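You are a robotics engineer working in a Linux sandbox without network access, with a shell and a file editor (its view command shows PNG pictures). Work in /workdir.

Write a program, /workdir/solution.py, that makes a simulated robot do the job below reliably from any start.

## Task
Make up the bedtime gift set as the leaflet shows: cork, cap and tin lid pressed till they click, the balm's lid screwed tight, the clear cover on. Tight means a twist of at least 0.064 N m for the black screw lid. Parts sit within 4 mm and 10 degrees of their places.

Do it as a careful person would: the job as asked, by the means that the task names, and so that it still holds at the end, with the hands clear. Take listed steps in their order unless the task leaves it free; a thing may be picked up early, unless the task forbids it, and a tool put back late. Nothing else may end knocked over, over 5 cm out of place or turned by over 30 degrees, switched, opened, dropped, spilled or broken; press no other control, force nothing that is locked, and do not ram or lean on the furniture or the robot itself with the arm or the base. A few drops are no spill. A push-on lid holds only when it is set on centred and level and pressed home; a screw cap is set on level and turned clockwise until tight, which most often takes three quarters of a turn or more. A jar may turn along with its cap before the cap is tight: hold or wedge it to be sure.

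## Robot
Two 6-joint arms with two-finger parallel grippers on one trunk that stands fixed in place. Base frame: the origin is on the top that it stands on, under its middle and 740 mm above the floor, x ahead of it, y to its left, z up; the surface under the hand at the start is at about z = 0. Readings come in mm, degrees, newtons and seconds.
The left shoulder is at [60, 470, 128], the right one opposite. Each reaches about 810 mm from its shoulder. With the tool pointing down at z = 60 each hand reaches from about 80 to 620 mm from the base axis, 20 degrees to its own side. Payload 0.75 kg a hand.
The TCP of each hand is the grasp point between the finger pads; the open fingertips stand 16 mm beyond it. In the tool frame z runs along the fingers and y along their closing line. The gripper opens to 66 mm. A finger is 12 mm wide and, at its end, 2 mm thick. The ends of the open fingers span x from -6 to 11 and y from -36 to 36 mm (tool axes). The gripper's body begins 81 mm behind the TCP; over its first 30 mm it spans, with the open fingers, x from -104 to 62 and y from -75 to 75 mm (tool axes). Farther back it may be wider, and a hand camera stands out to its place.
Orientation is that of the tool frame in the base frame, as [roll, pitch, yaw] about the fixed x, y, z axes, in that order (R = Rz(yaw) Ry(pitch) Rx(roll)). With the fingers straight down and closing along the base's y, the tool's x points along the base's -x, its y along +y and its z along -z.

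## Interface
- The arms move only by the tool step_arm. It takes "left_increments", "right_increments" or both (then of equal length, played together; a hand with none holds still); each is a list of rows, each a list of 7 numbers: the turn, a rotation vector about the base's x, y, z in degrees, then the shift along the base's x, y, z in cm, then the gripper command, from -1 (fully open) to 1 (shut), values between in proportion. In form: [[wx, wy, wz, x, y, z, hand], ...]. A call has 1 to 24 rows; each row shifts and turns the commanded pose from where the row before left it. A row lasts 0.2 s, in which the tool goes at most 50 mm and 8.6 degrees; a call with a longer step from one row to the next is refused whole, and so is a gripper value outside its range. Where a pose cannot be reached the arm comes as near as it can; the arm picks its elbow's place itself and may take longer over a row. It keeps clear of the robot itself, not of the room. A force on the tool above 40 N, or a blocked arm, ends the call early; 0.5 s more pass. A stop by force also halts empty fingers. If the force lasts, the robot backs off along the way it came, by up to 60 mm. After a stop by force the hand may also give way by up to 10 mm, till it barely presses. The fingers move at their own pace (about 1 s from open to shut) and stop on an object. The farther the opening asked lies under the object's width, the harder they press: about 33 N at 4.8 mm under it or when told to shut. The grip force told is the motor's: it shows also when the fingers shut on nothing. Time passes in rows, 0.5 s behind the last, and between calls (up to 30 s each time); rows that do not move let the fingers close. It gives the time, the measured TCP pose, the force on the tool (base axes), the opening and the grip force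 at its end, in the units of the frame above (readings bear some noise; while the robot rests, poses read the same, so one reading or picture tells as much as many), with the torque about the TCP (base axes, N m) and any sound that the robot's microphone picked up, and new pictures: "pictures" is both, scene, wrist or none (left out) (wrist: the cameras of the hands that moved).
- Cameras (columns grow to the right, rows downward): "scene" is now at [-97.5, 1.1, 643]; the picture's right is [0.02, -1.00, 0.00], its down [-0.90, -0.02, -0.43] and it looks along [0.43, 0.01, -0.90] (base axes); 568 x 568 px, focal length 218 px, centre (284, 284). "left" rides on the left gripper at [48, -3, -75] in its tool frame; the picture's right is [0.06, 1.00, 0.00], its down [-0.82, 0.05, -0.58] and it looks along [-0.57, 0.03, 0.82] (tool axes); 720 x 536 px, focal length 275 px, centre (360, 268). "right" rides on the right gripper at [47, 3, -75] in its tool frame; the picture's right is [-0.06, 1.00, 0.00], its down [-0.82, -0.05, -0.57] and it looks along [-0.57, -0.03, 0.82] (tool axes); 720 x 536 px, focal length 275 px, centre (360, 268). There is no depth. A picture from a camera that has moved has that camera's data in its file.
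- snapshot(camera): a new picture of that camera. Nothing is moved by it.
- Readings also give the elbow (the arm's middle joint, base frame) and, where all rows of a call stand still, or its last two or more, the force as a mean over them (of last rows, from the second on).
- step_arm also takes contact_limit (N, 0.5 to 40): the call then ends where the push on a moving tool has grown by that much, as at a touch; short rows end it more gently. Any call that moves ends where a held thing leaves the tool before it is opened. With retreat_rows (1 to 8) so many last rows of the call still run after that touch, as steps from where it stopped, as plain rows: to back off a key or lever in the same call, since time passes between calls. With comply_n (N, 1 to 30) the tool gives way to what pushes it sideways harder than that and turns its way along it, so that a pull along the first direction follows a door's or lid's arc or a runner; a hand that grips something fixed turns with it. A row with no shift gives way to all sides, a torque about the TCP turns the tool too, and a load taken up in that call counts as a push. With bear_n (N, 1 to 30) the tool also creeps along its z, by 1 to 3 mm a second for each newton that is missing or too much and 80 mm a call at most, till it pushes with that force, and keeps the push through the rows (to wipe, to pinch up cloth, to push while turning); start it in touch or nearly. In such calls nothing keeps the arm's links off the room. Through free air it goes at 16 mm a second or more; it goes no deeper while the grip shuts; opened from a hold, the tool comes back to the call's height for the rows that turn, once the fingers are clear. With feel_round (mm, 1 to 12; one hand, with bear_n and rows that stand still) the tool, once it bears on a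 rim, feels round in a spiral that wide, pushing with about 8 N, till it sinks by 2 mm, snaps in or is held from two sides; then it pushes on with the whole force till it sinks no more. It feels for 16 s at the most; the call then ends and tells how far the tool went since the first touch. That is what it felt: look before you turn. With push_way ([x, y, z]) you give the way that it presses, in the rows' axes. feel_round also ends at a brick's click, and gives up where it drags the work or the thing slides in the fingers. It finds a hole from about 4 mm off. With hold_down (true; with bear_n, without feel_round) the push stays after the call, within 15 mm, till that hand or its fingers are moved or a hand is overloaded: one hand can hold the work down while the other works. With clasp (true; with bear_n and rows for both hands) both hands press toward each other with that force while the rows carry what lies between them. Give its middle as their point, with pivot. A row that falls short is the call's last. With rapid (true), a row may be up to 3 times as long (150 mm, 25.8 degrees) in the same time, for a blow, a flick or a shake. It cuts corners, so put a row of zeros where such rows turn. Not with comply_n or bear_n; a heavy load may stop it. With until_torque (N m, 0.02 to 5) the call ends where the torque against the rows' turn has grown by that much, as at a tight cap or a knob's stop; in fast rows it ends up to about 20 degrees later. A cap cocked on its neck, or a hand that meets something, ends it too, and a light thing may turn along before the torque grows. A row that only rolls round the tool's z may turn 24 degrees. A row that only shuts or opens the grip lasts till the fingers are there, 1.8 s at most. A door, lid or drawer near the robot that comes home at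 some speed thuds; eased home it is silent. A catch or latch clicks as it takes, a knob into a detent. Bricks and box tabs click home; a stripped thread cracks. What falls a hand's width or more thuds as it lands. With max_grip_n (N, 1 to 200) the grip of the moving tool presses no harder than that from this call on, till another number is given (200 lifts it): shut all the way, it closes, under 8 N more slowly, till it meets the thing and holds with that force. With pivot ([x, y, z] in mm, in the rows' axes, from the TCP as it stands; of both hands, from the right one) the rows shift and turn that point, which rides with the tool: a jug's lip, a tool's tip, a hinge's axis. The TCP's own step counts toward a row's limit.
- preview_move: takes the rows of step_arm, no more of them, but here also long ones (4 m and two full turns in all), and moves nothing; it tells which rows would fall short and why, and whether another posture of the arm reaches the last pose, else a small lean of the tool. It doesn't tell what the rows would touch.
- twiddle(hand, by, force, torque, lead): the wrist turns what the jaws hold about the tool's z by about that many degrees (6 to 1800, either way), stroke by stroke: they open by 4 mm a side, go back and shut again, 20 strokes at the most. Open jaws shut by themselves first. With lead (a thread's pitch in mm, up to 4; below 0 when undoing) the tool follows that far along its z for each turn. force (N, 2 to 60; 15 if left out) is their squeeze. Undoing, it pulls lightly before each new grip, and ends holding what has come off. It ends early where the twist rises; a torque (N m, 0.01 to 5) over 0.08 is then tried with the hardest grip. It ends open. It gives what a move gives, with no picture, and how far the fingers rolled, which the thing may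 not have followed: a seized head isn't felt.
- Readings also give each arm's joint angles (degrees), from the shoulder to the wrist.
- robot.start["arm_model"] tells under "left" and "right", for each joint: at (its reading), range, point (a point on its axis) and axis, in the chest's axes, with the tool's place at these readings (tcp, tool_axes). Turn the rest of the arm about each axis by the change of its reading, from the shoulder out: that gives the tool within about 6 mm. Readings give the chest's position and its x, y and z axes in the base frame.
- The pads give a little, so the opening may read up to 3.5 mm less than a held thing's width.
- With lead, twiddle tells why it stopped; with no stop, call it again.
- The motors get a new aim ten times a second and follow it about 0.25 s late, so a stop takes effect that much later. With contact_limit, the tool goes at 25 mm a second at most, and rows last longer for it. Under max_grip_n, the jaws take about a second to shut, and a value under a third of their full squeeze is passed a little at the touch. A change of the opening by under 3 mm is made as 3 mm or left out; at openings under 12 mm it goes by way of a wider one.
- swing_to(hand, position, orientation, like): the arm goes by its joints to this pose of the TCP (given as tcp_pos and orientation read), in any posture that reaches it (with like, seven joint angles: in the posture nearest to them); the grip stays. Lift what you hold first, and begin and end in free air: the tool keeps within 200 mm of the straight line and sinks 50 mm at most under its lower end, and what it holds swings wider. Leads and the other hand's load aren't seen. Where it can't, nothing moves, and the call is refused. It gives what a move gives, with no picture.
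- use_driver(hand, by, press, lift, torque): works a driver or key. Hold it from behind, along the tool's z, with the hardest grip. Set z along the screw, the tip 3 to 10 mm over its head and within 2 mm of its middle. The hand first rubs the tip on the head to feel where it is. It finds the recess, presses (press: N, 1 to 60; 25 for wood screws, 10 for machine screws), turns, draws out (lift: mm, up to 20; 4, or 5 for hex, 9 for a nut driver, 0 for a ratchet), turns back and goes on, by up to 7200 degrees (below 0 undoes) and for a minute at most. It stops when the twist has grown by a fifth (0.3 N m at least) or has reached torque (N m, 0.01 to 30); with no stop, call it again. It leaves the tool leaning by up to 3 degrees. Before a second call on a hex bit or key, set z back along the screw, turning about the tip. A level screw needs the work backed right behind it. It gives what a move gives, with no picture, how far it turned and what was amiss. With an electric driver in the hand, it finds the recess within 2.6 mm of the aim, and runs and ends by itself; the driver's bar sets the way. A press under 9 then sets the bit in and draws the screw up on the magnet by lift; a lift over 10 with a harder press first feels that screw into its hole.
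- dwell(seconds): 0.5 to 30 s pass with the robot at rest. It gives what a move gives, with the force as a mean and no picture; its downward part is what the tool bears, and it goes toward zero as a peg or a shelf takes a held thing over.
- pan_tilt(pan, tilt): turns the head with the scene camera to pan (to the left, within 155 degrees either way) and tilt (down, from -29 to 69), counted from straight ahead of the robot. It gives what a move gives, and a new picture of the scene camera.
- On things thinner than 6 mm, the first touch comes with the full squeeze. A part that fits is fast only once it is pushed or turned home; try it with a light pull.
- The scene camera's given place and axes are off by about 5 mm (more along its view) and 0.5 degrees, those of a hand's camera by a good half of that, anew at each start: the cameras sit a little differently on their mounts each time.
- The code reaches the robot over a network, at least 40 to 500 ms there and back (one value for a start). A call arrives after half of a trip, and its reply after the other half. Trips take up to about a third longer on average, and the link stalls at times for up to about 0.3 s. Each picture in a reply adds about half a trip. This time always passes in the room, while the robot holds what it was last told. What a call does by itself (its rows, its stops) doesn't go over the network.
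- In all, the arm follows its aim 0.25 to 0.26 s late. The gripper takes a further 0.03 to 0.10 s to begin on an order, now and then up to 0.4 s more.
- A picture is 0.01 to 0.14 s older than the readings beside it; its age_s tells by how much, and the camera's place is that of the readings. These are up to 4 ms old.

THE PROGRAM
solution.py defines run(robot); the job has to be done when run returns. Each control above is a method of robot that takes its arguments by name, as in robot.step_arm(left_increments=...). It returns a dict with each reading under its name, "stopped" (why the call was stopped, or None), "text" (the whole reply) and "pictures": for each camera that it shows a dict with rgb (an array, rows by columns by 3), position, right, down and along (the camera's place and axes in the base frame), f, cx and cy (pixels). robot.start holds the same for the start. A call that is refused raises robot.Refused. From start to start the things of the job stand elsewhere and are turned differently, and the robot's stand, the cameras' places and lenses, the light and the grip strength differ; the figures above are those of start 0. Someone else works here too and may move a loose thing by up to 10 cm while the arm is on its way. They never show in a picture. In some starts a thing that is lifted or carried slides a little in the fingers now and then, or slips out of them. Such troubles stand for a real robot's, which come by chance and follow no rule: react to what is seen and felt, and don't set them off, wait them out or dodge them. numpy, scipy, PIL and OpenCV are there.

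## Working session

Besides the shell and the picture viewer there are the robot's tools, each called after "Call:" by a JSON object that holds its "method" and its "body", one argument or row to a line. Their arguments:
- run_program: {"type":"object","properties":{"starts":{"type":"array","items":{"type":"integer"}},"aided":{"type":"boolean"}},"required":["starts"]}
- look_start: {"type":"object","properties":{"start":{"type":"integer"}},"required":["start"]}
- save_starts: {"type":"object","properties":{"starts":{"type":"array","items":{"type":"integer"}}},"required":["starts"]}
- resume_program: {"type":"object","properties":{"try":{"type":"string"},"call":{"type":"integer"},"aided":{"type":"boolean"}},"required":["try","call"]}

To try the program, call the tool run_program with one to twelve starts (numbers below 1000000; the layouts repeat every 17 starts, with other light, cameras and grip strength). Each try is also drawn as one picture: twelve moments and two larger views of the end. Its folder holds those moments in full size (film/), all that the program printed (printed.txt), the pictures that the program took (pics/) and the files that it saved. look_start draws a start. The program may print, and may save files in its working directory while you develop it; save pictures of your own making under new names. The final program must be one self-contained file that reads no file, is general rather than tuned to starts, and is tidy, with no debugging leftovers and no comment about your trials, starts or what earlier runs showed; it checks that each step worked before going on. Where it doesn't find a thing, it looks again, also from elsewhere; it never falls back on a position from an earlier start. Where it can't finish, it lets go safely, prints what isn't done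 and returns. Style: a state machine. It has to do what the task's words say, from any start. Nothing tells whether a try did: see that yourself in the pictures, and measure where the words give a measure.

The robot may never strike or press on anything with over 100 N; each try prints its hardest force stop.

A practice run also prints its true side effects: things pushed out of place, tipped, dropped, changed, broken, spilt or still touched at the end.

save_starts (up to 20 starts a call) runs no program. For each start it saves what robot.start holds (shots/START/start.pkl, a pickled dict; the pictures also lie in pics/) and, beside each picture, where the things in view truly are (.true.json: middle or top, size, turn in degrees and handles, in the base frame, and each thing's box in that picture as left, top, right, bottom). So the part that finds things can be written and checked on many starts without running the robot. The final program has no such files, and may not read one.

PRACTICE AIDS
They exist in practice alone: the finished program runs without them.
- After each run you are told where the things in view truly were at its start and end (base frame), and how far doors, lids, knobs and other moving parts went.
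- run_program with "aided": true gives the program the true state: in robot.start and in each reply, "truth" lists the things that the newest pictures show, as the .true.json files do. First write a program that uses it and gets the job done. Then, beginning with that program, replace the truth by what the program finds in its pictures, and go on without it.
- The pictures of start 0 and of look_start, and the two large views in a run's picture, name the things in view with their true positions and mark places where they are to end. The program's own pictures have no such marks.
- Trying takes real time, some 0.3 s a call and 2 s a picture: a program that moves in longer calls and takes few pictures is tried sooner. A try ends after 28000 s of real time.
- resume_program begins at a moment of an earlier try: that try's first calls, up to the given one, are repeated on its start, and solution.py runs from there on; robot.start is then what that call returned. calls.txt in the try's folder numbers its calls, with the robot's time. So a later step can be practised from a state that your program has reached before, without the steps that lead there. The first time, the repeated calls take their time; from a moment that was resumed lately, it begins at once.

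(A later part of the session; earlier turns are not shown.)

Call:
{"method": "run_program", "body": {
  "starts": [37,40,43,45,46,48,51,52,56,61,64,67]
}}

```text
start 37: the program ran to its end; ended at 718 s after 292 calls; force stops 0; side effects: none; picture: runs/021_start37/film.png
truly, at the start (base frame, mm): purple gift box base middle [294.0, -63.0, 17.0], turned -69.0 degrees; pink foam insert middle [201.0, 244.0, 22.0], turned -87.0 degrees; bath salts jar middle [429.0, -433.0, 44.0], turned -87.0 degrees; pillow mist bottle middle [425.0, -348.0, 57.0], turned -87.0 degrees; travel candle tin middle [417.0, -269.0, 36.0], turned -87.0 degrees; purple roll-on oil middle [294.0, -444.0, 47.0], turned -87.0 degrees; green roll-on oil middle [351.0, -262.0, 47.0], turned -87.0 degrees; square balm jar middle [359.0, -391.0, 35.0], turned -79.0 degrees; teal tea caddy middle [354.0, -325.0, 42.0], turned -93.0 degrees; clear gift cover middle [369.0, 254.0, 73.0], turned -87.0 degrees; cork stopper middle [229.0, -442.0, 22.0], turned 93.0 degrees; white spray cap middle [224.0, -327.0, 25.0], turned 93.0 degrees; copper tin lid middle [286.0, -270.0, 18.0], turned 93.0 degrees; black screw lid middle [286.0, -370.0, 19.0], turned 93.0 degrees; gift goods board middle [325.0, -353.0, 6.0], turned -87.0 degrees; gift set leaflet middle [598.0, -40.0, 133.0], turned -90.0 degrees
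truly, at the end (base frame, mm): purple gift box base middle [290.0, -64.0, 17.0], turned -70.0 degrees; pink foam insert middle [290.0, -64.0, 16.0], turned -70.0 degrees; bath salts jar middle [296.0, 7.0, 38.0], turned -66.0 degrees; pillow mist bottle middle [321.0, -52.0, 51.0], turned -70.0 degrees; travel candle tin middle [339.0, -114.0, 30.0], turned -69.0 degrees; purple roll-on oil middle [229.0, -5.0, 41.0], turned -72.0 degrees; green roll-on oil middle [245.0, -45.0, 41.0], turned -73.0 degrees; square balm jar middle [263.0, -94.0, 29.0], turned -71.0 degrees; teal tea caddy middle [281.0, -145.0, 36.0], turned -70.0 degrees; clear gift cover middle [290.0, -66.0, 67.0], turned -70.0 degrees; cork stopper middle [296.0, 7.0, 73.0], turned 139.0 degrees; white spray cap middle [321.0, -52.0, 88.0], turned 112.0 degrees; copper tin lid middle [339.0, -114.0, 52.0], turned 65.0 degrees; black screw lid middle [263.0, -94.0, 49.0], turned -18.0 degrees; gift goods board middle [325.0, -353.0, 6.0], turned -87.0 degrees; gift packaging board middle [289.0, 249.0, 6.0], turned -87.0 degrees
The gift set is made up.

start 40: the program ran to its end; ended at 705 s after 267 calls; force stops 0; side effects: none; picture: runs/021_start40/film.png
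truly, at the start (base frame, mm): purple gift box base middle [305.0, -43.0, 17.0], turned -96.0 degrees; pink foam insert middle [223.0, 301.0, 22.0], turned -99.0 degrees; bath salts jar middle [445.0, -454.0, 44.0], turned -86.0 degrees; pillow mist bottle middle [440.0, -370.0, 57.0], turned -86.0 degrees; travel candle tin middle [429.0, -290.0, 36.0], turned -86.0 degrees; purple roll-on oil middle [311.0, -468.0, 47.0], turned -86.0 degrees; green roll-on oil middle [364.0, -284.0, 47.0], turned -86.0 degrees; square balm jar middle [374.0, -414.0, 35.0], turned -78.0 degrees; teal tea caddy middle [368.0, -347.0, 42.0], turned -92.0 degrees; clear gift cover middle [389.0, 275.0, 73.0], turned -99.0 degrees; cork stopper middle [246.0, -468.0, 22.0], turned 94.0 degrees; white spray cap middle [238.0, -353.0, 25.0], turned 94.0 degrees; copper tin lid middle [299.0, -294.0, 18.0], turned 94.0 degrees; black screw lid middle [301.0, -394.0, 19.0], turned 94.0 degrees; gift goods board middle [340.0, -376.0, 6.0], turned -86.0 degrees; gift set leaflet middle [600.0, -30.0, 133.0], turned -90.0 degrees
truly, at the end (base frame, mm): purple gift box base middle [301.0, -45.0, 17.0], turned -99.0 degrees; pink foam insert middle [301.0, -45.0, 16.0], turned -99.0 degrees; bath salts jar middle [342.0, 15.0, 38.0], turned -99.0 degrees; pillow mist bottle middle [335.0, -49.0, 51.0], turned -100.0 degrees; travel candle tin middle [321.0, -113.0, 30.0], turned -102.0 degrees; purple roll-on oil middle [276.0, 37.0, 41.0], turned -99.0 degrees; green roll-on oil middle [269.0, -6.0, 41.0], turned -100.0 degrees; square balm jar middle [263.0, -58.0, 29.0], turned -101.0 degrees; teal tea caddy middle [255.0, -112.0, 36.0], turned -99.0 degrees; clear gift cover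 middle [302.0, -45.0, 67.0], turned -99.0 degrees; cork stopper middle [342.0, 15.0, 73.0], turned 156.0 degrees; white spray cap middle [335.0, -49.0, 88.0], turned 116.0 degrees; copper tin lid middle [321.0, -113.0, 52.0], turned 140.0 degrees; black screw lid middle [263.0, -58.0, 49.0], turned -26.0 degrees; gift goods board middle [340.0, -376.0, 6.0], turned -86.0 degrees; gift packaging board middle [310.0, 287.0, 6.0], turned -99.0 degrees
The gift set is made up.

start 43: the program ran to its end; ended at 710 s after 288 calls; force stops 0; side effects: none; picture: runs/021_start43/film.png
truly, at the start (base frame, mm): purple gift box base middle [256.0, -53.0, 17.0], turned -95.0 degrees; pink foam insert middle [207.0, 228.0, 22.0], turned -92.0 degrees; bath salts jar middle [429.0, -426.0, 44.0], turned -87.0 degrees; pillow mist bottle middle [425.0, -341.0, 57.0], turned -87.0 degrees; travel candle tin middle [416.0, -262.0, 36.0], turned -87.0 degrees; purple roll-on oil middle [295.0, -437.0, 47.0], turned -87.0 degrees; green roll-on oil middle [351.0, -255.0, 47.0], turned -87.0 degrees; square balm jar middle [359.0, -384.0, 35.0], turned -79.0 degrees; teal tea caddy middle [354.0, -318.0, 42.0], turned -93.0 degrees; clear gift cover middle [375.0, 222.0, 73.0], turned -92.0 degrees; cork stopper middle [229.0, -436.0, 22.0], turned 93.0 degrees; white spray cap middle [224.0, -321.0, 25.0], turned 93.0 degrees; copper tin lid middle [286.0, -263.0, 18.0], turned 93.0 degrees; black screw lid middle [286.0, -363.0, 19.0], turned 93.0 degrees; gift goods board middle [325.0, -346.0, 6.0], turned -87.0 degrees; gift packaging board middle [295.0, 225.0, 6.0], turned -92.0 degrees
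truly, at the end (base frame, mm): purple gift box base middle [255.0, -56.0, 17.0], turned -98.0 degrees; pink foam insert middle [255.0, -56.0, 16.0], turned -98.0 degrees; bath salts jar middle [294.0, 5.0, 38.0], turned -98.0 degrees; pillow mist bottle middle [288.0, -59.0, 51.0], turned -98.0 degrees; travel candle tin middle [276.0, -123.0, 30.0], turned -98.0 degrees; purple roll-on oil middle [229.0, 25.0, 41.0], turned -99.0 degrees; green roll-on oil middle [224.0, -17.0, 41.0], turned -99.0 degrees; square balm jar middle [218.0, -70.0, 29.0], turned -100.0 degrees; teal tea caddy middle [209.0, -123.0, 36.0], turned -98.0 degrees; clear gift cover middle [253.0, -56.0, 67.0], turned 82.0 degrees; cork stopper middle [294.0, 5.0, 73.0], turned 145.0 degrees; white spray cap middle [288.0, -59.0, 88.0], turned 118.0 degrees; copper tin lid middle [276.0, -123.0, 52.0], turned 157.0 degrees; black screw lid middle [218.0, -70.0, 49.0], turned -28.0 degrees; gift goods board middle [325.0, -346.0, 6.0], turned -87.0 degrees; gift packaging board middle [295.0, 225.0, 6.0], turned -92.0 degrees
grasp: the left arm stopped: stopped in row 6 (left hand): the held thing left the tool; the commanded pose is now the measured one
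The gift set is made up.

start 45: the program ran to its end; ended at 700 s after 293 calls; force stops 0; side effects: none; picture: runs/021_start45/film.png
truly, at the start (base frame, mm): purple gift box base middle [280.0, -47.0, 17.0], turned -87.0 degrees; pink foam insert middle [220.0, 267.0, 22.0], turned -94.0 degrees; bath salts jar middle [427.0, -431.0, 44.0], turned -91.0 degrees; pillow mist bottle middle [428.0, -346.0, 57.0], turned -91.0 degrees; travel candle tin middle [424.0, -265.0, 36.0], turned -91.0 degrees; purple roll-on oil middle [292.0, -434.0, 47.0], turned -91.0 degrees; green roll-on oil middle [359.0, -255.0, 47.0], turned -91.0 degrees; square balm jar middle [359.0, -385.0, 35.0], turned -83.0 degrees; teal tea caddy middle [358.0, -318.0, 42.0], turned -96.0 degrees; clear gift cover middle [388.0, 256.0, 73.0], turned -94.0 degrees; cork stopper middle [227.0, -428.0, 22.0], turned 89.0 degrees; white spray cap middle [228.0, -313.0, 25.0], turned 89.0 degrees; copper tin lid middle [294.0, -259.0, 18.0], turned 89.0 degrees; black screw lid middle [287.0, -359.0, 19.0], turned 89.0 degrees; gift goods board middle [328.0, -344.0, 6.0], turned -91.0 degrees; gift packaging board middle [308.0, 261.0, 6.0], turned -94.0 degrees
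truly, at the end (base frame, mm): purple gift box base middle [278.0, -48.0, 17.0], turned -88.0 degrees; pink foam insert middle [277.0, -48.0, 16.0], turned -88.0 degrees; bath salts jar middle [306.0, 18.0, 38.0], turned -86.0 degrees; pillow mist bottle middle [311.0, -45.0, 51.0], turned -87.0 degrees; travel candle tin middle [308.0, -109.0, 30.0], turned -88.0 degrees; purple roll-on oil middle [238.0, 27.0, 41.0], turned -88.0 degrees; green roll-on oil middle [240.0, -16.0, 41.0], turned -89.0 degrees; square balm jar middle [243.0, -68.0, 29.0], turned -89.0 degrees; teal tea caddy middle [244.0, -121.0, 36.0], turned -88.0 degrees; clear gift cover middle [280.0, -49.0, 67.0], turned -88.0 degrees; cork stopper middle [306.0, 18.0, 73.0], turned 81.0 degrees; white spray cap middle [311.0, -45.0, 88.0], turned 103.0 degrees; copper tin lid middle [308.0, -109.0, 52.0], turned 77.0 degrees; black screw lid middle [243.0, -68.0, 49.0], turned -75.0 degrees; gift goods board middle [328.0, -344.0, 6.0], turned -91.0 degrees; gift packaging board middle [308.0, 261.0, 6.0], turned -94.0 degrees
The gift set is made up.

start 46: the program ran to its end; ended at 723 s after 280 calls; force stops 0; side effects: none; picture: runs/021_start46/film.png
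truly, at the start (base frame, mm): purple gift box base middle [309.0, -12.0, 17.0], turned -95.0 degrees; pink foam insert middle [250.0, 333.0, 22.0], turned -87.0 degrees; bath salts jar middle [420.0, -448.0, 44.0], turned -94.0 degrees; pillow mist bottle middle [427.0, -363.0, 57.0], turned -94.0 degrees; travel candle tin middle [428.0, -283.0, 36.0], turned -94.0 degrees; purple roll-on oil middle [285.0, -442.0, 47.0], turned -94.0 degrees; green roll-on oil middle [364.0, -268.0, 47.0], turned -94.0 degrees; square balm jar middle [356.0, -397.0, 35.0], turned -86.0 degrees; teal tea caddy middle [359.0, -330.0, 42.0], turned -100.0 degrees; clear gift cover middle [417.0, 341.0, 73.0], turned -87.0 degrees; cork stopper middle [221.0, -432.0, 22.0], turned 86.0 degrees; white spray cap middle [230.0, -317.0, 25.0], turned 86.0 degrees; copper tin lid middle [299.0, -268.0, 18.0], turned 86.0 degrees; black screw lid middle [286.0, -367.0, 19.0], turned 86.0 degrees; gift set leaflet middle [600.0, -30.0, 133.0], turned -90.0 degrees; gift goods board middle [327.0, -355.0, 6.0], turned -94.0 degrees
truly, at the end (base frame, mm): purple gift box base middle [307.0, -10.0, 17.0], turned -96.0 degrees; pink foam insert middle [308.0, -10.0, 16.0], turned -96.0 degrees; bath salts jar middle [347.0, 53.0, 38.0], turned -96.0 degrees; pillow mist bottle middle [343.0, -11.0, 51.0], turned -96.0 degrees; travel candle tin middle [331.0, -75.0, 30.0], turned -95.0 degrees; purple roll-on oil middle [280.0, 69.0, 41.0], turned -96.0 degrees; green roll-on oil middle [276.0, 26.0, 41.0], turned -95.0 degrees; square balm jar middle [271.0, -25.0, 29.0], turned -98.0 degrees; teal tea caddy middle [265.0, -79.0, 36.0], turned -96.0 degrees; clear gift cover middle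 [308.0, -11.0, 67.0], turned -96.0 degrees; cork stopper middle [347.0, 53.0, 73.0], turned -3.0 degrees; white spray cap middle [343.0, -11.0, 88.0], turned 100.0 degrees; copper tin lid middle [331.0, -75.0, 52.0], turned 114.0 degrees; black screw lid middle [271.0, -25.0, 49.0], turned -68.0 degrees; gift goods board middle [327.0, -355.0, 6.0], turned -94.0 degrees; gift packaging board middle [337.0, 337.0, 6.0], turned -87.0 degrees
The gift set is made up.

start 48: the program ran to its end; ended at 724 s after 279 calls; force stops 0; side effects: none; picture: runs/021_start48/film.png
truly, at the start (base frame, mm): purple gift box base middle [259.0, -85.0, 17.0], turned -87.0 degrees; pink foam insert middle [219.0, 280.0, 22.0], turned -102.0 degrees; bath salts jar middle [416.0, -475.0, 44.0], turned -97.0 degrees; pillow mist bottle middle [427.0, -391.0, 57.0], turned -97.0 degrees; travel candle tin middle [432.0, -311.0, 36.0], turned -97.0 degrees; purple roll-on oil middle [282.0, -463.0, 47.0], turned -97.0 degrees; green roll-on oil middle [369.0, -293.0, 47.0], turned -97.0 degrees; square balm jar middle [355.0, -422.0, 35.0], turned -89.0 degrees; teal tea caddy middle [361.0, -355.0, 42.0], turned -103.0 degrees; clear gift cover middle [383.0, 245.0, 73.0], turned -102.0 degrees; cork stopper middle [218.0, -450.0, 22.0], turned 83.0 degrees; white spray cap middle [232.0, -336.0, 25.0], turned 83.0 degrees; copper tin lid middle [304.0, -289.0, 18.0], turned 83.0 degrees; black screw lid middle [286.0, -388.0, 19.0], turned 83.0 degrees; gift goods board middle [328.0, -378.0, 6.0], turned -97.0 degrees; gift packaging board middle [305.0, 262.0, 6.0], turned -102.0 degrees
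truly, at the end (base frame, mm): purple gift box base middle [255.0, -90.0, 17.0], turned -89.0 degrees; pink foam insert middle [254.0, -90.0, 16.0], turned -89.0 degrees; bath salts jar middle [285.0, -25.0, 38.0], turned -89.0 degrees; pillow mist bottle middle [289.0, -88.0, 51.0], turned -89.0 degrees; travel candle tin middle [286.0, -154.0, 30.0], turned -88.0 degrees; purple roll-on oil middle [215.0, -14.0, 41.0], turned -89.0 degrees; green roll-on oil middle [216.0, -58.0, 41.0], turned -90.0 degrees; square balm jar middle [219.0, -109.0, 29.0], turned -89.0 degrees; teal tea caddy middle [220.0, -164.0, 36.0], turned -89.0 degrees; clear gift cover middle [257.0, -91.0, 67.0], turned -89.0 degrees; cork stopper middle [285.0, -25.0, 73.0], turned 79.0 degrees; white spray cap middle [289.0, -88.0, 88.0], turned 108.0 degrees; copper tin lid middle [286.0, -154.0, 52.0], turned 121.0 degrees; black screw lid middle [219.0, -109.0, 49.0], turned -75.0 degrees; gift goods board middle [328.0, -378.0, 6.0], turned -97.0 degrees; gift packaging board middle [305.0, 262.0, 6.0], turned -102.0 degrees
The gift set is made up.

start 51: the program ran to its end; ended at 655 s after 259 calls; force stops 0; side effects: none; picture: runs/021_start51/film.png
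truly, at the start (base frame, mm): purple gift box base middle [304.0, -73.0, 17.0], turned -82.0 degrees; pink foam insert middle [242.0, 387.0, 22.0], turned -108.0 degrees; bath salts jar middle [410.0, -458.0, 44.0], turned -99.0 degrees; pillow mist bottle middle [424.0, -374.0, 57.0], turned -99.0 degrees; travel candle tin middle [432.0, -294.0, 36.0], turned -99.0 degrees; purple roll-on oil middle [276.0, -441.0, 47.0], turned -99.0 degrees; green roll-on oil middle [369.0, -274.0, 47.0], turned -99.0 degrees; square balm jar middle [350.0, -402.0, 35.0], turned -91.0 degrees; teal tea caddy middle [359.0, -336.0, 42.0], turned -105.0 degrees; clear gift cover middle [401.0, 334.0, 73.0], turned -108.0 degrees; cork stopper middle [212.0, -425.0, 22.0], turned 81.0 degrees; white spray cap middle [231.0, -312.0, 25.0], turned 81.0 degrees; copper tin lid middle [304.0, -268.0, 18.0], turned 81.0 degrees; black screw lid middle [283.0, -366.0, 19.0], turned 81.0 degrees; gift set leaflet middle [604.0, -33.0, 133.0], turned -90.0 degrees; gift goods board middle [325.0, -358.0, 6.0], turned -99.0 degrees
truly, at the end (base frame, mm): purple gift box base middle [301.0, -75.0, 17.0], turned -83.0 degrees; pink foam insert middle [301.0, -75.0, 16.0], turned -84.0 degrees; bath salts jar middle [325.0, -6.0, 38.0], turned -83.0 degrees; pillow mist bottle middle [335.0, -70.0, 51.0], turned -83.0 degrees; travel candle tin middle [338.0, -135.0, 30.0], turned -83.0 degrees; purple roll-on oil middle [255.0, -3.0, 41.0], turned -86.0 degrees; green roll-on oil middle [261.0, -47.0, 41.0], turned -83.0 degrees; square balm jar middle [268.0, -98.0, 29.0], turned -86.0 degrees; teal tea caddy middle [275.0, -151.0, 36.0], turned -83.0 degrees; clear gift cover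 middle [303.0, -76.0, 67.0], turned -83.0 degrees; cork stopper middle [325.0, -6.0, 73.0], turned 120.0 degrees; white spray cap middle [335.0, -70.0, 88.0], turned 96.0 degrees; copper tin lid middle [338.0, -135.0, 52.0], turned 141.0 degrees; black screw lid middle [268.0, -98.0, 49.0], turned -71.0 degrees; gift goods board middle [325.0, -358.0, 6.0], turned -99.0 degrees; gift packaging board middle [325.0, 360.0, 6.0], turned -108.0 degrees
The gift set is made up.

start 52: the program ran to its end; ended at 811 s after 318 calls; force stops 0; side effects: none; picture: runs/021_start52/film.png
truly, at the start (base frame, mm): purple gift box base middle [303.0, 37.0, 17.0], turned -108.0 degrees; pink foam insert middle [238.0, 341.0, 22.0], turned -96.0 degrees; bath salts jar middle [433.0, -424.0, 44.0], turned -83.0 degrees; pillow mist bottle middle [423.0, -339.0, 57.0], turned -83.0 degrees; travel candle tin middle [409.0, -261.0, 36.0], turned -83.0 degrees; purple roll-on oil middle [300.0, -445.0, 47.0], turned -83.0 degrees; green roll-on oil middle [343.0, -258.0, 47.0], turned -83.0 degrees; square balm jar middle [360.0, -387.0, 35.0], turned -75.0 degrees; teal tea caddy middle [351.0, -321.0, 42.0], turned -89.0 degrees; clear gift cover middle [405.0, 324.0, 73.0], turned -96.0 degrees; cork stopper middle [235.0, -447.0, 22.0], turned 97.0 degrees; white spray cap middle [221.0, -333.0, 25.0], turned 97.0 degrees; copper tin lid middle [279.0, -271.0, 18.0], turned 97.0 degrees; black screw lid middle [286.0, -371.0, 19.0], turned 97.0 degrees; gift goods board middle [324.0, -351.0, 6.0], turned -83.0 degrees; gift set leaflet middle [593.0, -53.0, 133.0], turned -90.0 degrees
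truly, at the end (base frame, mm): purple gift box base middle [304.0, 37.0, 17.0], turned -108.0 degrees; pink foam insert middle [303.0, 37.0, 16.0], turned -108.0 degrees; bath salts jar middle [353.0, 89.0, 38.0], turned -107.0 degrees; pillow mist bottle middle [337.0, 28.0, 51.0], turned -108.0 degrees; travel candle tin middle [313.0, -33.0, 30.0], turned -108.0 degrees; purple roll-on oil middle [292.0, 122.0, 41.0], turned -106.0 degrees; green roll-on oil middle [278.0, 80.0, 41.0], turned -116.0 degrees; square balm jar middle [264.0, 29.0, 29.0], turned -109.0 degrees; teal tea caddy middle [247.0, -22.0, 36.0], turned -108.0 degrees; clear gift cover middle [305.0, 36.0, 67.0], turned -108.0 degrees; cork stopper middle [353.0, 89.0, 73.0], turned 72.0 degrees; white spray cap middle [337.0, 28.0, 88.0], turned 118.0 degrees; copper tin lid middle [313.0, -33.0, 52.0], turned 87.0 degrees; black screw lid middle [264.0, 29.0, 49.0], turned -20.0 degrees; gift goods board middle [324.0, -351.0, 6.0], turned -83.0 degrees; gift packaging board middle [325.0, 332.0, 6.0], turned -96.0 degrees
regrip: the fingers do not get round the screw lid
regrip: the fingers do not get round the screw lid
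regrip: the fingers do not get round the screw lid
carry: the left arm stopped: stopped in row 5 (left hand): the held thing left the tool; the commanded pose is now the measured one
grasp: the left arm stopped: stopped in row 6 (left hand): the held thing left the tool; the commanded pose is now the measured one
The gift set is made up.

start 56: the program ran to its end; ended at 770 s after 287 calls; force stops 0; side effects: none; picture: runs/021_start56/film.png
truly, at the start (base frame, mm): purple gift box base middle [284.0, -62.0, 17.0], turned -71.0 degrees; pink foam insert middle [220.0, 294.0, 22.0], turned -103.0 degrees; bath salts jar middle [439.0, -452.0, 44.0], turned -90.0 degrees; pillow mist bottle middle [440.0, -367.0, 57.0], turned -90.0 degrees; travel candle tin middle [435.0, -287.0, 36.0], turned -90.0 degrees; purple roll-on oil middle [304.0, -456.0, 47.0], turned -90.0 degrees; green roll-on oil middle [370.0, -276.0, 47.0], turned -90.0 degrees; square balm jar middle [371.0, -406.0, 35.0], turned -82.0 degrees; teal tea caddy middle [370.0, -339.0, 42.0], turned -96.0 degrees; clear gift cover middle [384.0, 256.0, 73.0], turned -103.0 degrees; cork stopper middle [239.0, -451.0, 22.0], turned 90.0 degrees; white spray cap middle [240.0, -336.0, 25.0], turned 90.0 degrees; copper tin lid middle [305.0, -281.0, 18.0], turned 90.0 degrees; black screw lid middle [300.0, -381.0, 19.0], turned 90.0 degrees; gift goods board middle [340.0, -366.0, 6.0], turned -90.0 degrees; gift packaging board middle [306.0, 274.0, 6.0], turned -103.0 degrees
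truly, at the end (base frame, mm): purple gift box base middle [279.0, -67.0, 17.0], turned -73.0 degrees; pink foam insert middle [279.0, -67.0, 16.0], turned -74.0 degrees; bath salts jar middle [289.0, 4.0, 38.0], turned -72.0 degrees; pillow mist bottle middle [310.0, -56.0, 51.0], turned -73.0 degrees; travel candle tin middle [326.0, -120.0, 30.0], turned -73.0 degrees; purple roll-on oil middle [222.0, -4.0, 41.0], turned -73.0 degrees; green roll-on oil middle [234.0, -46.0, 41.0], turned -73.0 degrees; square balm jar middle [251.0, -96.0, 29.0], turned -75.0 degrees; teal tea caddy middle [266.0, -147.0, 36.0], turned -73.0 degrees; clear gift cover middle [280.0, -67.0, 67.0], turned -73.0 degrees; cork stopper middle [289.0, 4.0, 73.0], turned 152.0 degrees; white spray cap middle [310.0, -56.0, 88.0], turned 123.0 degrees; copper tin lid middle [326.0, -120.0, 52.0], turned -133.0 degrees; black screw lid middle [251.0, -96.0, 49.0], turned -30.0 degrees; gift goods board middle [340.0, -366.0, 6.0], turned -90.0 degrees; gift packaging board middle [306.0, 274.0, 6.0], turned -103.0 degrees
The tea caddy has slid in the fingers; it is taken anew.
The gift set is made up.

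start 61: the program ran to its end; ended at 775 s after 276 calls; force stops 0; side effects: none; picture: runs/021_start61/film.png
truly, at the start (base frame, mm): purple gift box base middle [246.0, 2.0, 17.0], turned -106.0 degrees; pink foam insert middle [240.0, 362.0, 22.0], turned -97.0 degrees; bath salts jar middle [428.0, -441.0, 44.0], turned -94.0 degrees; pillow mist bottle middle [434.0, -356.0, 57.0], turned -94.0 degrees; travel candle tin middle [434.0, -276.0, 36.0], turned -94.0 degrees; purple roll-on oil middle [293.0, -437.0, 47.0], turned -94.0 degrees; green roll-on oil middle [370.0, -262.0, 47.0], turned -94.0 degrees; square balm jar middle [363.0, -392.0, 35.0], turned -86.0 degrees; teal tea caddy middle [366.0, -325.0, 42.0], turned -99.0 degrees; clear gift cover middle [407.0, 343.0, 73.0], turned -97.0 degrees; cork stopper middle [229.0, -428.0, 22.0], turned 86.0 degrees; white spray cap middle [236.0, -313.0, 25.0], turned 86.0 degrees; copper tin lid middle [305.0, -263.0, 18.0], turned 86.0 degrees; black screw lid middle [293.0, -362.0, 19.0], turned 86.0 degrees; gift goods board middle [334.0, -350.0, 6.0], turned -94.0 degrees; gift set leaflet middle [600.0, -30.0, 133.0], turned -90.0 degrees
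truly, at the end (base frame, mm): purple gift box base middle [243.0, -1.0, 17.0], turned -107.0 degrees; pink foam insert middle [243.0, -1.0, 16.0], turned -107.0 degrees; bath salts jar middle [292.0, 52.0, 38.0], turned -107.0 degrees; pillow mist bottle middle [276.0, -9.0, 51.0], turned -106.0 degrees; travel candle tin middle [254.0, -70.0, 30.0], turned -106.0 degrees; purple roll-on oil middle [231.0, 82.0, 41.0], turned -109.0 degrees; green roll-on oil middle [217.0, 40.0, 41.0], turned -108.0 degrees; square balm jar middle [204.0, -9.0, 29.0], turned -108.0 degrees; teal tea caddy middle [188.0, -61.0, 36.0], turned -107.0 degrees; clear gift cover middle [245.0, 0.0, 67.0], turned -107.0 degrees; cork stopper middle [292.0, 52.0, 73.0], turned 145.0 degrees; white spray cap middle [276.0, -9.0, 88.0], turned 108.0 degrees; copper tin lid middle [254.0, -70.0, 52.0], turned -167.0 degrees; black screw lid middle [204.0, -9.0, 49.0], turned -63.0 degrees; gift goods board middle [334.0, -350.0, 6.0], turned -94.0 degrees; gift packaging board middle [327.0, 352.0, 6.0], turned -97.0 degrees
The gift set is made up.

start 64: the program ran to its end; ended at 827 s after 278 calls; force stops 0; side effects: none; picture: runs/021_start64/film.png
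truly, at the start (base frame, mm): purple gift box base middle [263.0, 58.0, 17.0], turned -76.0 degrees; pink foam insert middle [245.0, 347.0, 22.0], turned -89.0 degrees; bath salts jar middle [438.0, -460.0, 44.0], turned -92.0 degrees; pillow mist bottle middle [441.0, -375.0, 57.0], turned -92.0 degrees; travel candle tin middle [439.0, -295.0, 36.0], turned -92.0 degrees; purple roll-on oil middle [303.0, -461.0, 47.0], turned -92.0 degrees; green roll-on oil middle [374.0, -283.0, 47.0], turned -92.0 degrees; square balm jar middle [372.0, -413.0, 35.0], turned -84.0 degrees; teal tea caddy middle [372.0, -346.0, 42.0], turned -97.0 degrees; clear gift cover middle [413.0, 351.0, 73.0], turned -89.0 degrees; cork stopper middle [239.0, -454.0, 22.0], turned 88.0 degrees; white spray cap middle [242.0, -339.0, 25.0], turned 88.0 degrees; copper tin lid middle [309.0, -286.0, 18.0], turned 88.0 degrees; black screw lid middle [301.0, -386.0, 19.0], turned 88.0 degrees; gift set leaflet middle [574.0, -14.0, 133.0], turned -90.0 degrees; gift goods board middle [341.0, -372.0, 6.0], turned -92.0 degrees
truly, at the end (base frame, mm): purple gift box base middle [260.0, 58.0, 17.0], turned -77.0 degrees; pink foam insert middle [260.0, 59.0, 16.0], turned -77.0 degrees; bath salts jar middle [276.0, 130.0, 38.0], turned -77.0 degrees; pillow mist bottle middle [294.0, 69.0, 51.0], turned -78.0 degrees; travel candle tin middle [303.0, 4.0, 30.0], turned -71.0 degrees; purple roll-on oil middle [207.0, 125.0, 41.0], turned -82.0 degrees; green roll-on oil middle [217.0, 83.0, 41.0], turned -78.0 degrees; square balm jar middle [230.0, 32.0, 29.0], turned -80.0 degrees; teal tea caddy middle [242.0, -20.0, 36.0], turned -77.0 degrees; clear gift cover middle [262.0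, 58.0, 67.0], turned -77.0 degrees; cork stopper middle [276.0, 130.0, 73.0], turned -121.0 degrees; white spray cap middle [294.0, 69.0, 88.0], turned 120.0 degrees; copper tin lid middle [303.0, 4.0, 52.0], turned 85.0 degrees; black screw lid middle [230.0, 32.0, 49.0], turned -11.0 degrees; gift goods board middle [341.0, -372.0, 6.0], turned -92.0 degrees; gift packaging board middle [333.0, 349.0, 6.0], turned -89.0 degrees
carry: the right arm stopped: stopped in row 11 (right hand): the held thing left the tool; the commanded pose is now the measured one
The gift set is made up.

start 67: the program ran to its end; ended at 692 s after 268 calls; force stops 0; side effects: none; picture: runs/021_start67/film.png
truly, at the start (base frame, mm): purple gift box base middle [316.0, -60.0, 17.0], turned -67.0 degrees; pink foam insert middle [232.0, 265.0, 22.0], turned -89.0 degrees; bath salts jar middle [432.0, -476.0, 44.0], turned -94.0 degrees; pillow mist bottle middle [438.0, -391.0, 57.0], turned -94.0 degrees; travel candle tin middle [438.0, -311.0, 36.0], turned -94.0 degrees; purple roll-on oil middle [297.0, -472.0, 47.0], turned -94.0 degrees; green roll-on oil middle [374.0, -297.0, 47.0], turned -94.0 degrees; square balm jar middle [367.0, -426.0, 35.0], turned -86.0 degrees; teal tea caddy middle [370.0, -359.0, 42.0], turned -99.0 degrees; clear gift cover middle [400.0, 268.0, 73.0], turned -89.0 degrees; cork stopper middle [233.0, -462.0, 22.0], turned 86.0 degrees; white spray cap middle [240.0, -347.0, 25.0], turned 86.0 degrees; copper tin lid middle [309.0, -297.0, 18.0], turned 86.0 degrees; black screw lid middle [297.0, -396.0, 19.0], turned 86.0 degrees; gift goods board middle [338.0, -384.0, 6.0], turned -94.0 degrees; gift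 set leaflet middle [600.0, -30.0, 133.0], turned -90.0 degrees
truly, at the end (base frame, mm): purple gift box base middle [312.0, -62.0, 17.0], turned -69.0 degrees; pink foam insert middle [313.0, -62.0, 16.0], turned -69.0 degrees; bath salts jar middle [317.0, 11.0, 38.0], turned -67.0 degrees; pillow mist bottle middle [344.0, -49.0, 51.0], turned -68.0 degrees; travel candle tin middle [363.0, -111.0, 30.0], turned -70.0 degrees; purple roll-on oil middle [251.0, -4.0, 41.0], turned -68.0 degrees; green roll-on oil middle [267.0, -44.0, 41.0], turned -69.0 degrees; square balm jar middle [286.0, -92.0, 29.0], turned -68.0 degrees; teal tea caddy middle [306.0, -143.0, 36.0], turned -69.0 degrees; clear gift cover middle [312.0, -63.0, 67.0], turned -69.0 degrees; cork stopper middle [317.0, 11.0, 73.0], turned 127.0 degrees; white spray cap middle [344.0, -49.0, 88.0], turned 112.0 degrees; copper tin lid middle [363.0, -111.0, 52.0], turned 82.0 degrees; black screw lid middle [286.0, -92.0, 49.0], turned -38.0 degrees; gift goods board middle [338.0, -384.0, 6.0], turned -94.0 degrees; gift packaging board middle [320.0, 266.0, 6.0], turned -89.0 degrees
The gift set is made up.
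```

```bash
cd /workdir; md5sum solution.py tmp/final_021.py; ls runs | tail -20; ls runs/021_start52; cat runs/021_start52/printed.txt; echo ----; cat runs/021_start43/printed.txt; echo ---; cat runs/021_start64/printed.txt; echo ---; cat runs/021_start56/printed.txt
```

```text
c89f75b279fc69cd28d20aa3c0f604f1  solution.py
c89f75b279fc69cd28d20aa3c0f604f1  tmp/final_021.py
019_start3
019_start4
019_start9
020_start1
020_start12
020_start22
020_start3
020_start4
021_start37
021_start40
021_start43
021_start45
021_start46
021_start48
021_start51
021_start52
021_start56
021_start61
021_start64
021_start67
calls.txt
film
film.png
pics
printed.txt
solution.py
regrip: the fingers do not get round the screw lid
regrip: the fingers do not get round the screw lid
regrip: the fingers do not get round the screw lid
carry: the left arm stopped: stopped in row 5 (left hand): the held thing left the tool; the commanded pose is now the measured one
grasp: the left arm stopped: stopped in row 6 (left hand): the held thing left the tool; the commanded pose is now the measured one
The gift set is made up.
----
grasp: the left arm stopped: stopped in row 6 (left hand): the held thing left the tool; the commanded pose is now the measured one
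The gift set is made up.
---
carry: the right arm stopped: stopped in row 11 (right hand): the held thing left the tool; the commanded pose is now the measured one
The gift set is made up.
---
The tea caddy has slid in the fingers; it is taken anew.
The gift set is made up.
```

View /workdir/runs/021_start52/film.png

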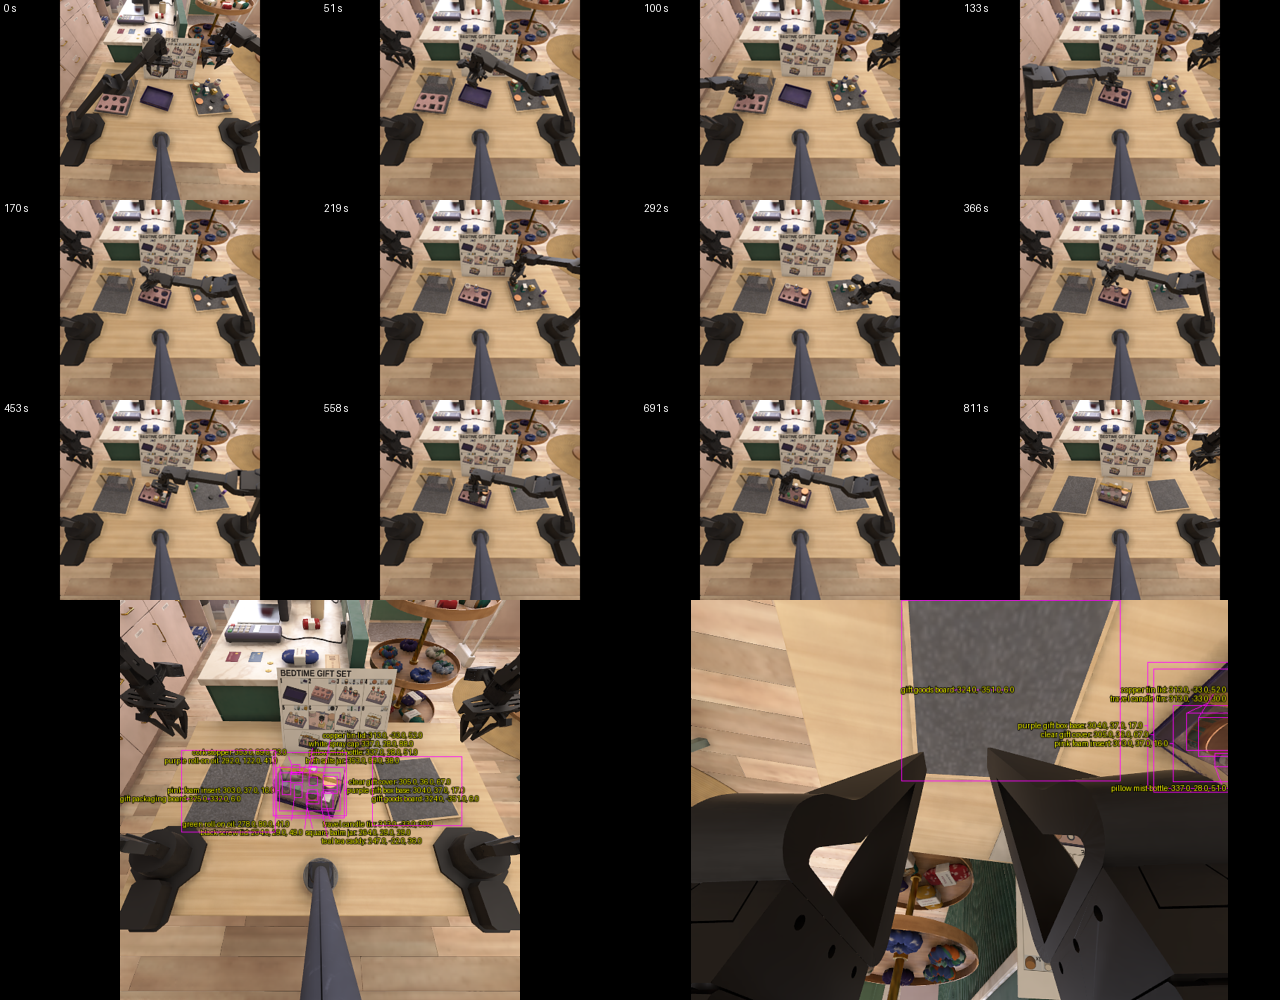

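```bash
cd /workdir; for s in 43 52 64; do echo "== $s"; wc -l runs/021_start$s/calls.txt; grep -n -i "left the tool" runs/021_start$s/calls.txt | cut -c1-300; done; head -5 runs/021_start52/calls.txt | cut -c1-300; ls runs/021_start52/pics | wc -l; ls runs/021_start52/pics | tail -30; ls runs/021_start52/film
```

```text
== 43
288 runs/021_start43/calls.txt
== 52
318 runs/021_start52/calls.txt
== 64
278 runs/021_start64/calls.txt
1 9.7 s step_arm
2 10.5 s swing_to
3 12.6 s step_arm
4 13.5 s swing_to
5 14.7 s pan_tilt
292
339_left.json
339_left.png
340_left.json
340_left.png
341_left.json
341_left.png
344_left.json
344_left.png
345_left.json
345_left.png
347_left.json
347_left.png
348_left.json
348_left.png
349_left.json
349_left.png
350_left.json
350_left.png
351_left.json
351_left.png
352_left.json
352_left.png
353_left.json
353_left.png
354_left.json
354_left.png
356_left.json
356_left.png
358_left.json
358_left.png
00_0s.png
01_51s.png
02_100s.png
03_133s.png
04_170s.png
05_219s.png
06_292s.png
07_366s.png
08_453s.png
09_558s.png
10_691s.png
11_811s.png
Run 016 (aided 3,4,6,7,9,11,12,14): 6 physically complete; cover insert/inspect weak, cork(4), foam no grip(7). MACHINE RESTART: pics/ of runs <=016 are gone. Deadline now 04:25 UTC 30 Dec
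SCREW truth: thread takes ~545 deg (1.5 turns) then hard stop (0.06 N m/deg), lid centre z=49; the 335 deg 'tight' of run 015 was fingers dragging on the jar.
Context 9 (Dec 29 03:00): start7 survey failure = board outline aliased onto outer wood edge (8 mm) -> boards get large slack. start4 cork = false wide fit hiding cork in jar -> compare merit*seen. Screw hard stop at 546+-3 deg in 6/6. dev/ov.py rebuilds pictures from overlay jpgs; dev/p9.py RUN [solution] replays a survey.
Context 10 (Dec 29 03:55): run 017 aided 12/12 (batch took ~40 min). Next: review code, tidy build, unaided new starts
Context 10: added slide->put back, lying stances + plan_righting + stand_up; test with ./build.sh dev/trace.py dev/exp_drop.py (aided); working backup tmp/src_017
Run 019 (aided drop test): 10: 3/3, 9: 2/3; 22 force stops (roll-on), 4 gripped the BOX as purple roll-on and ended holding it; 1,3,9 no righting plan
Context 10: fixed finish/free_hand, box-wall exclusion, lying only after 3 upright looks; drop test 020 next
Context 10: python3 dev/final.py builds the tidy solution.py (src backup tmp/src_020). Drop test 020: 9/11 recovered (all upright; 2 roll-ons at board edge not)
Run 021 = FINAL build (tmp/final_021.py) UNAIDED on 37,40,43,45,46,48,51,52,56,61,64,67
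```

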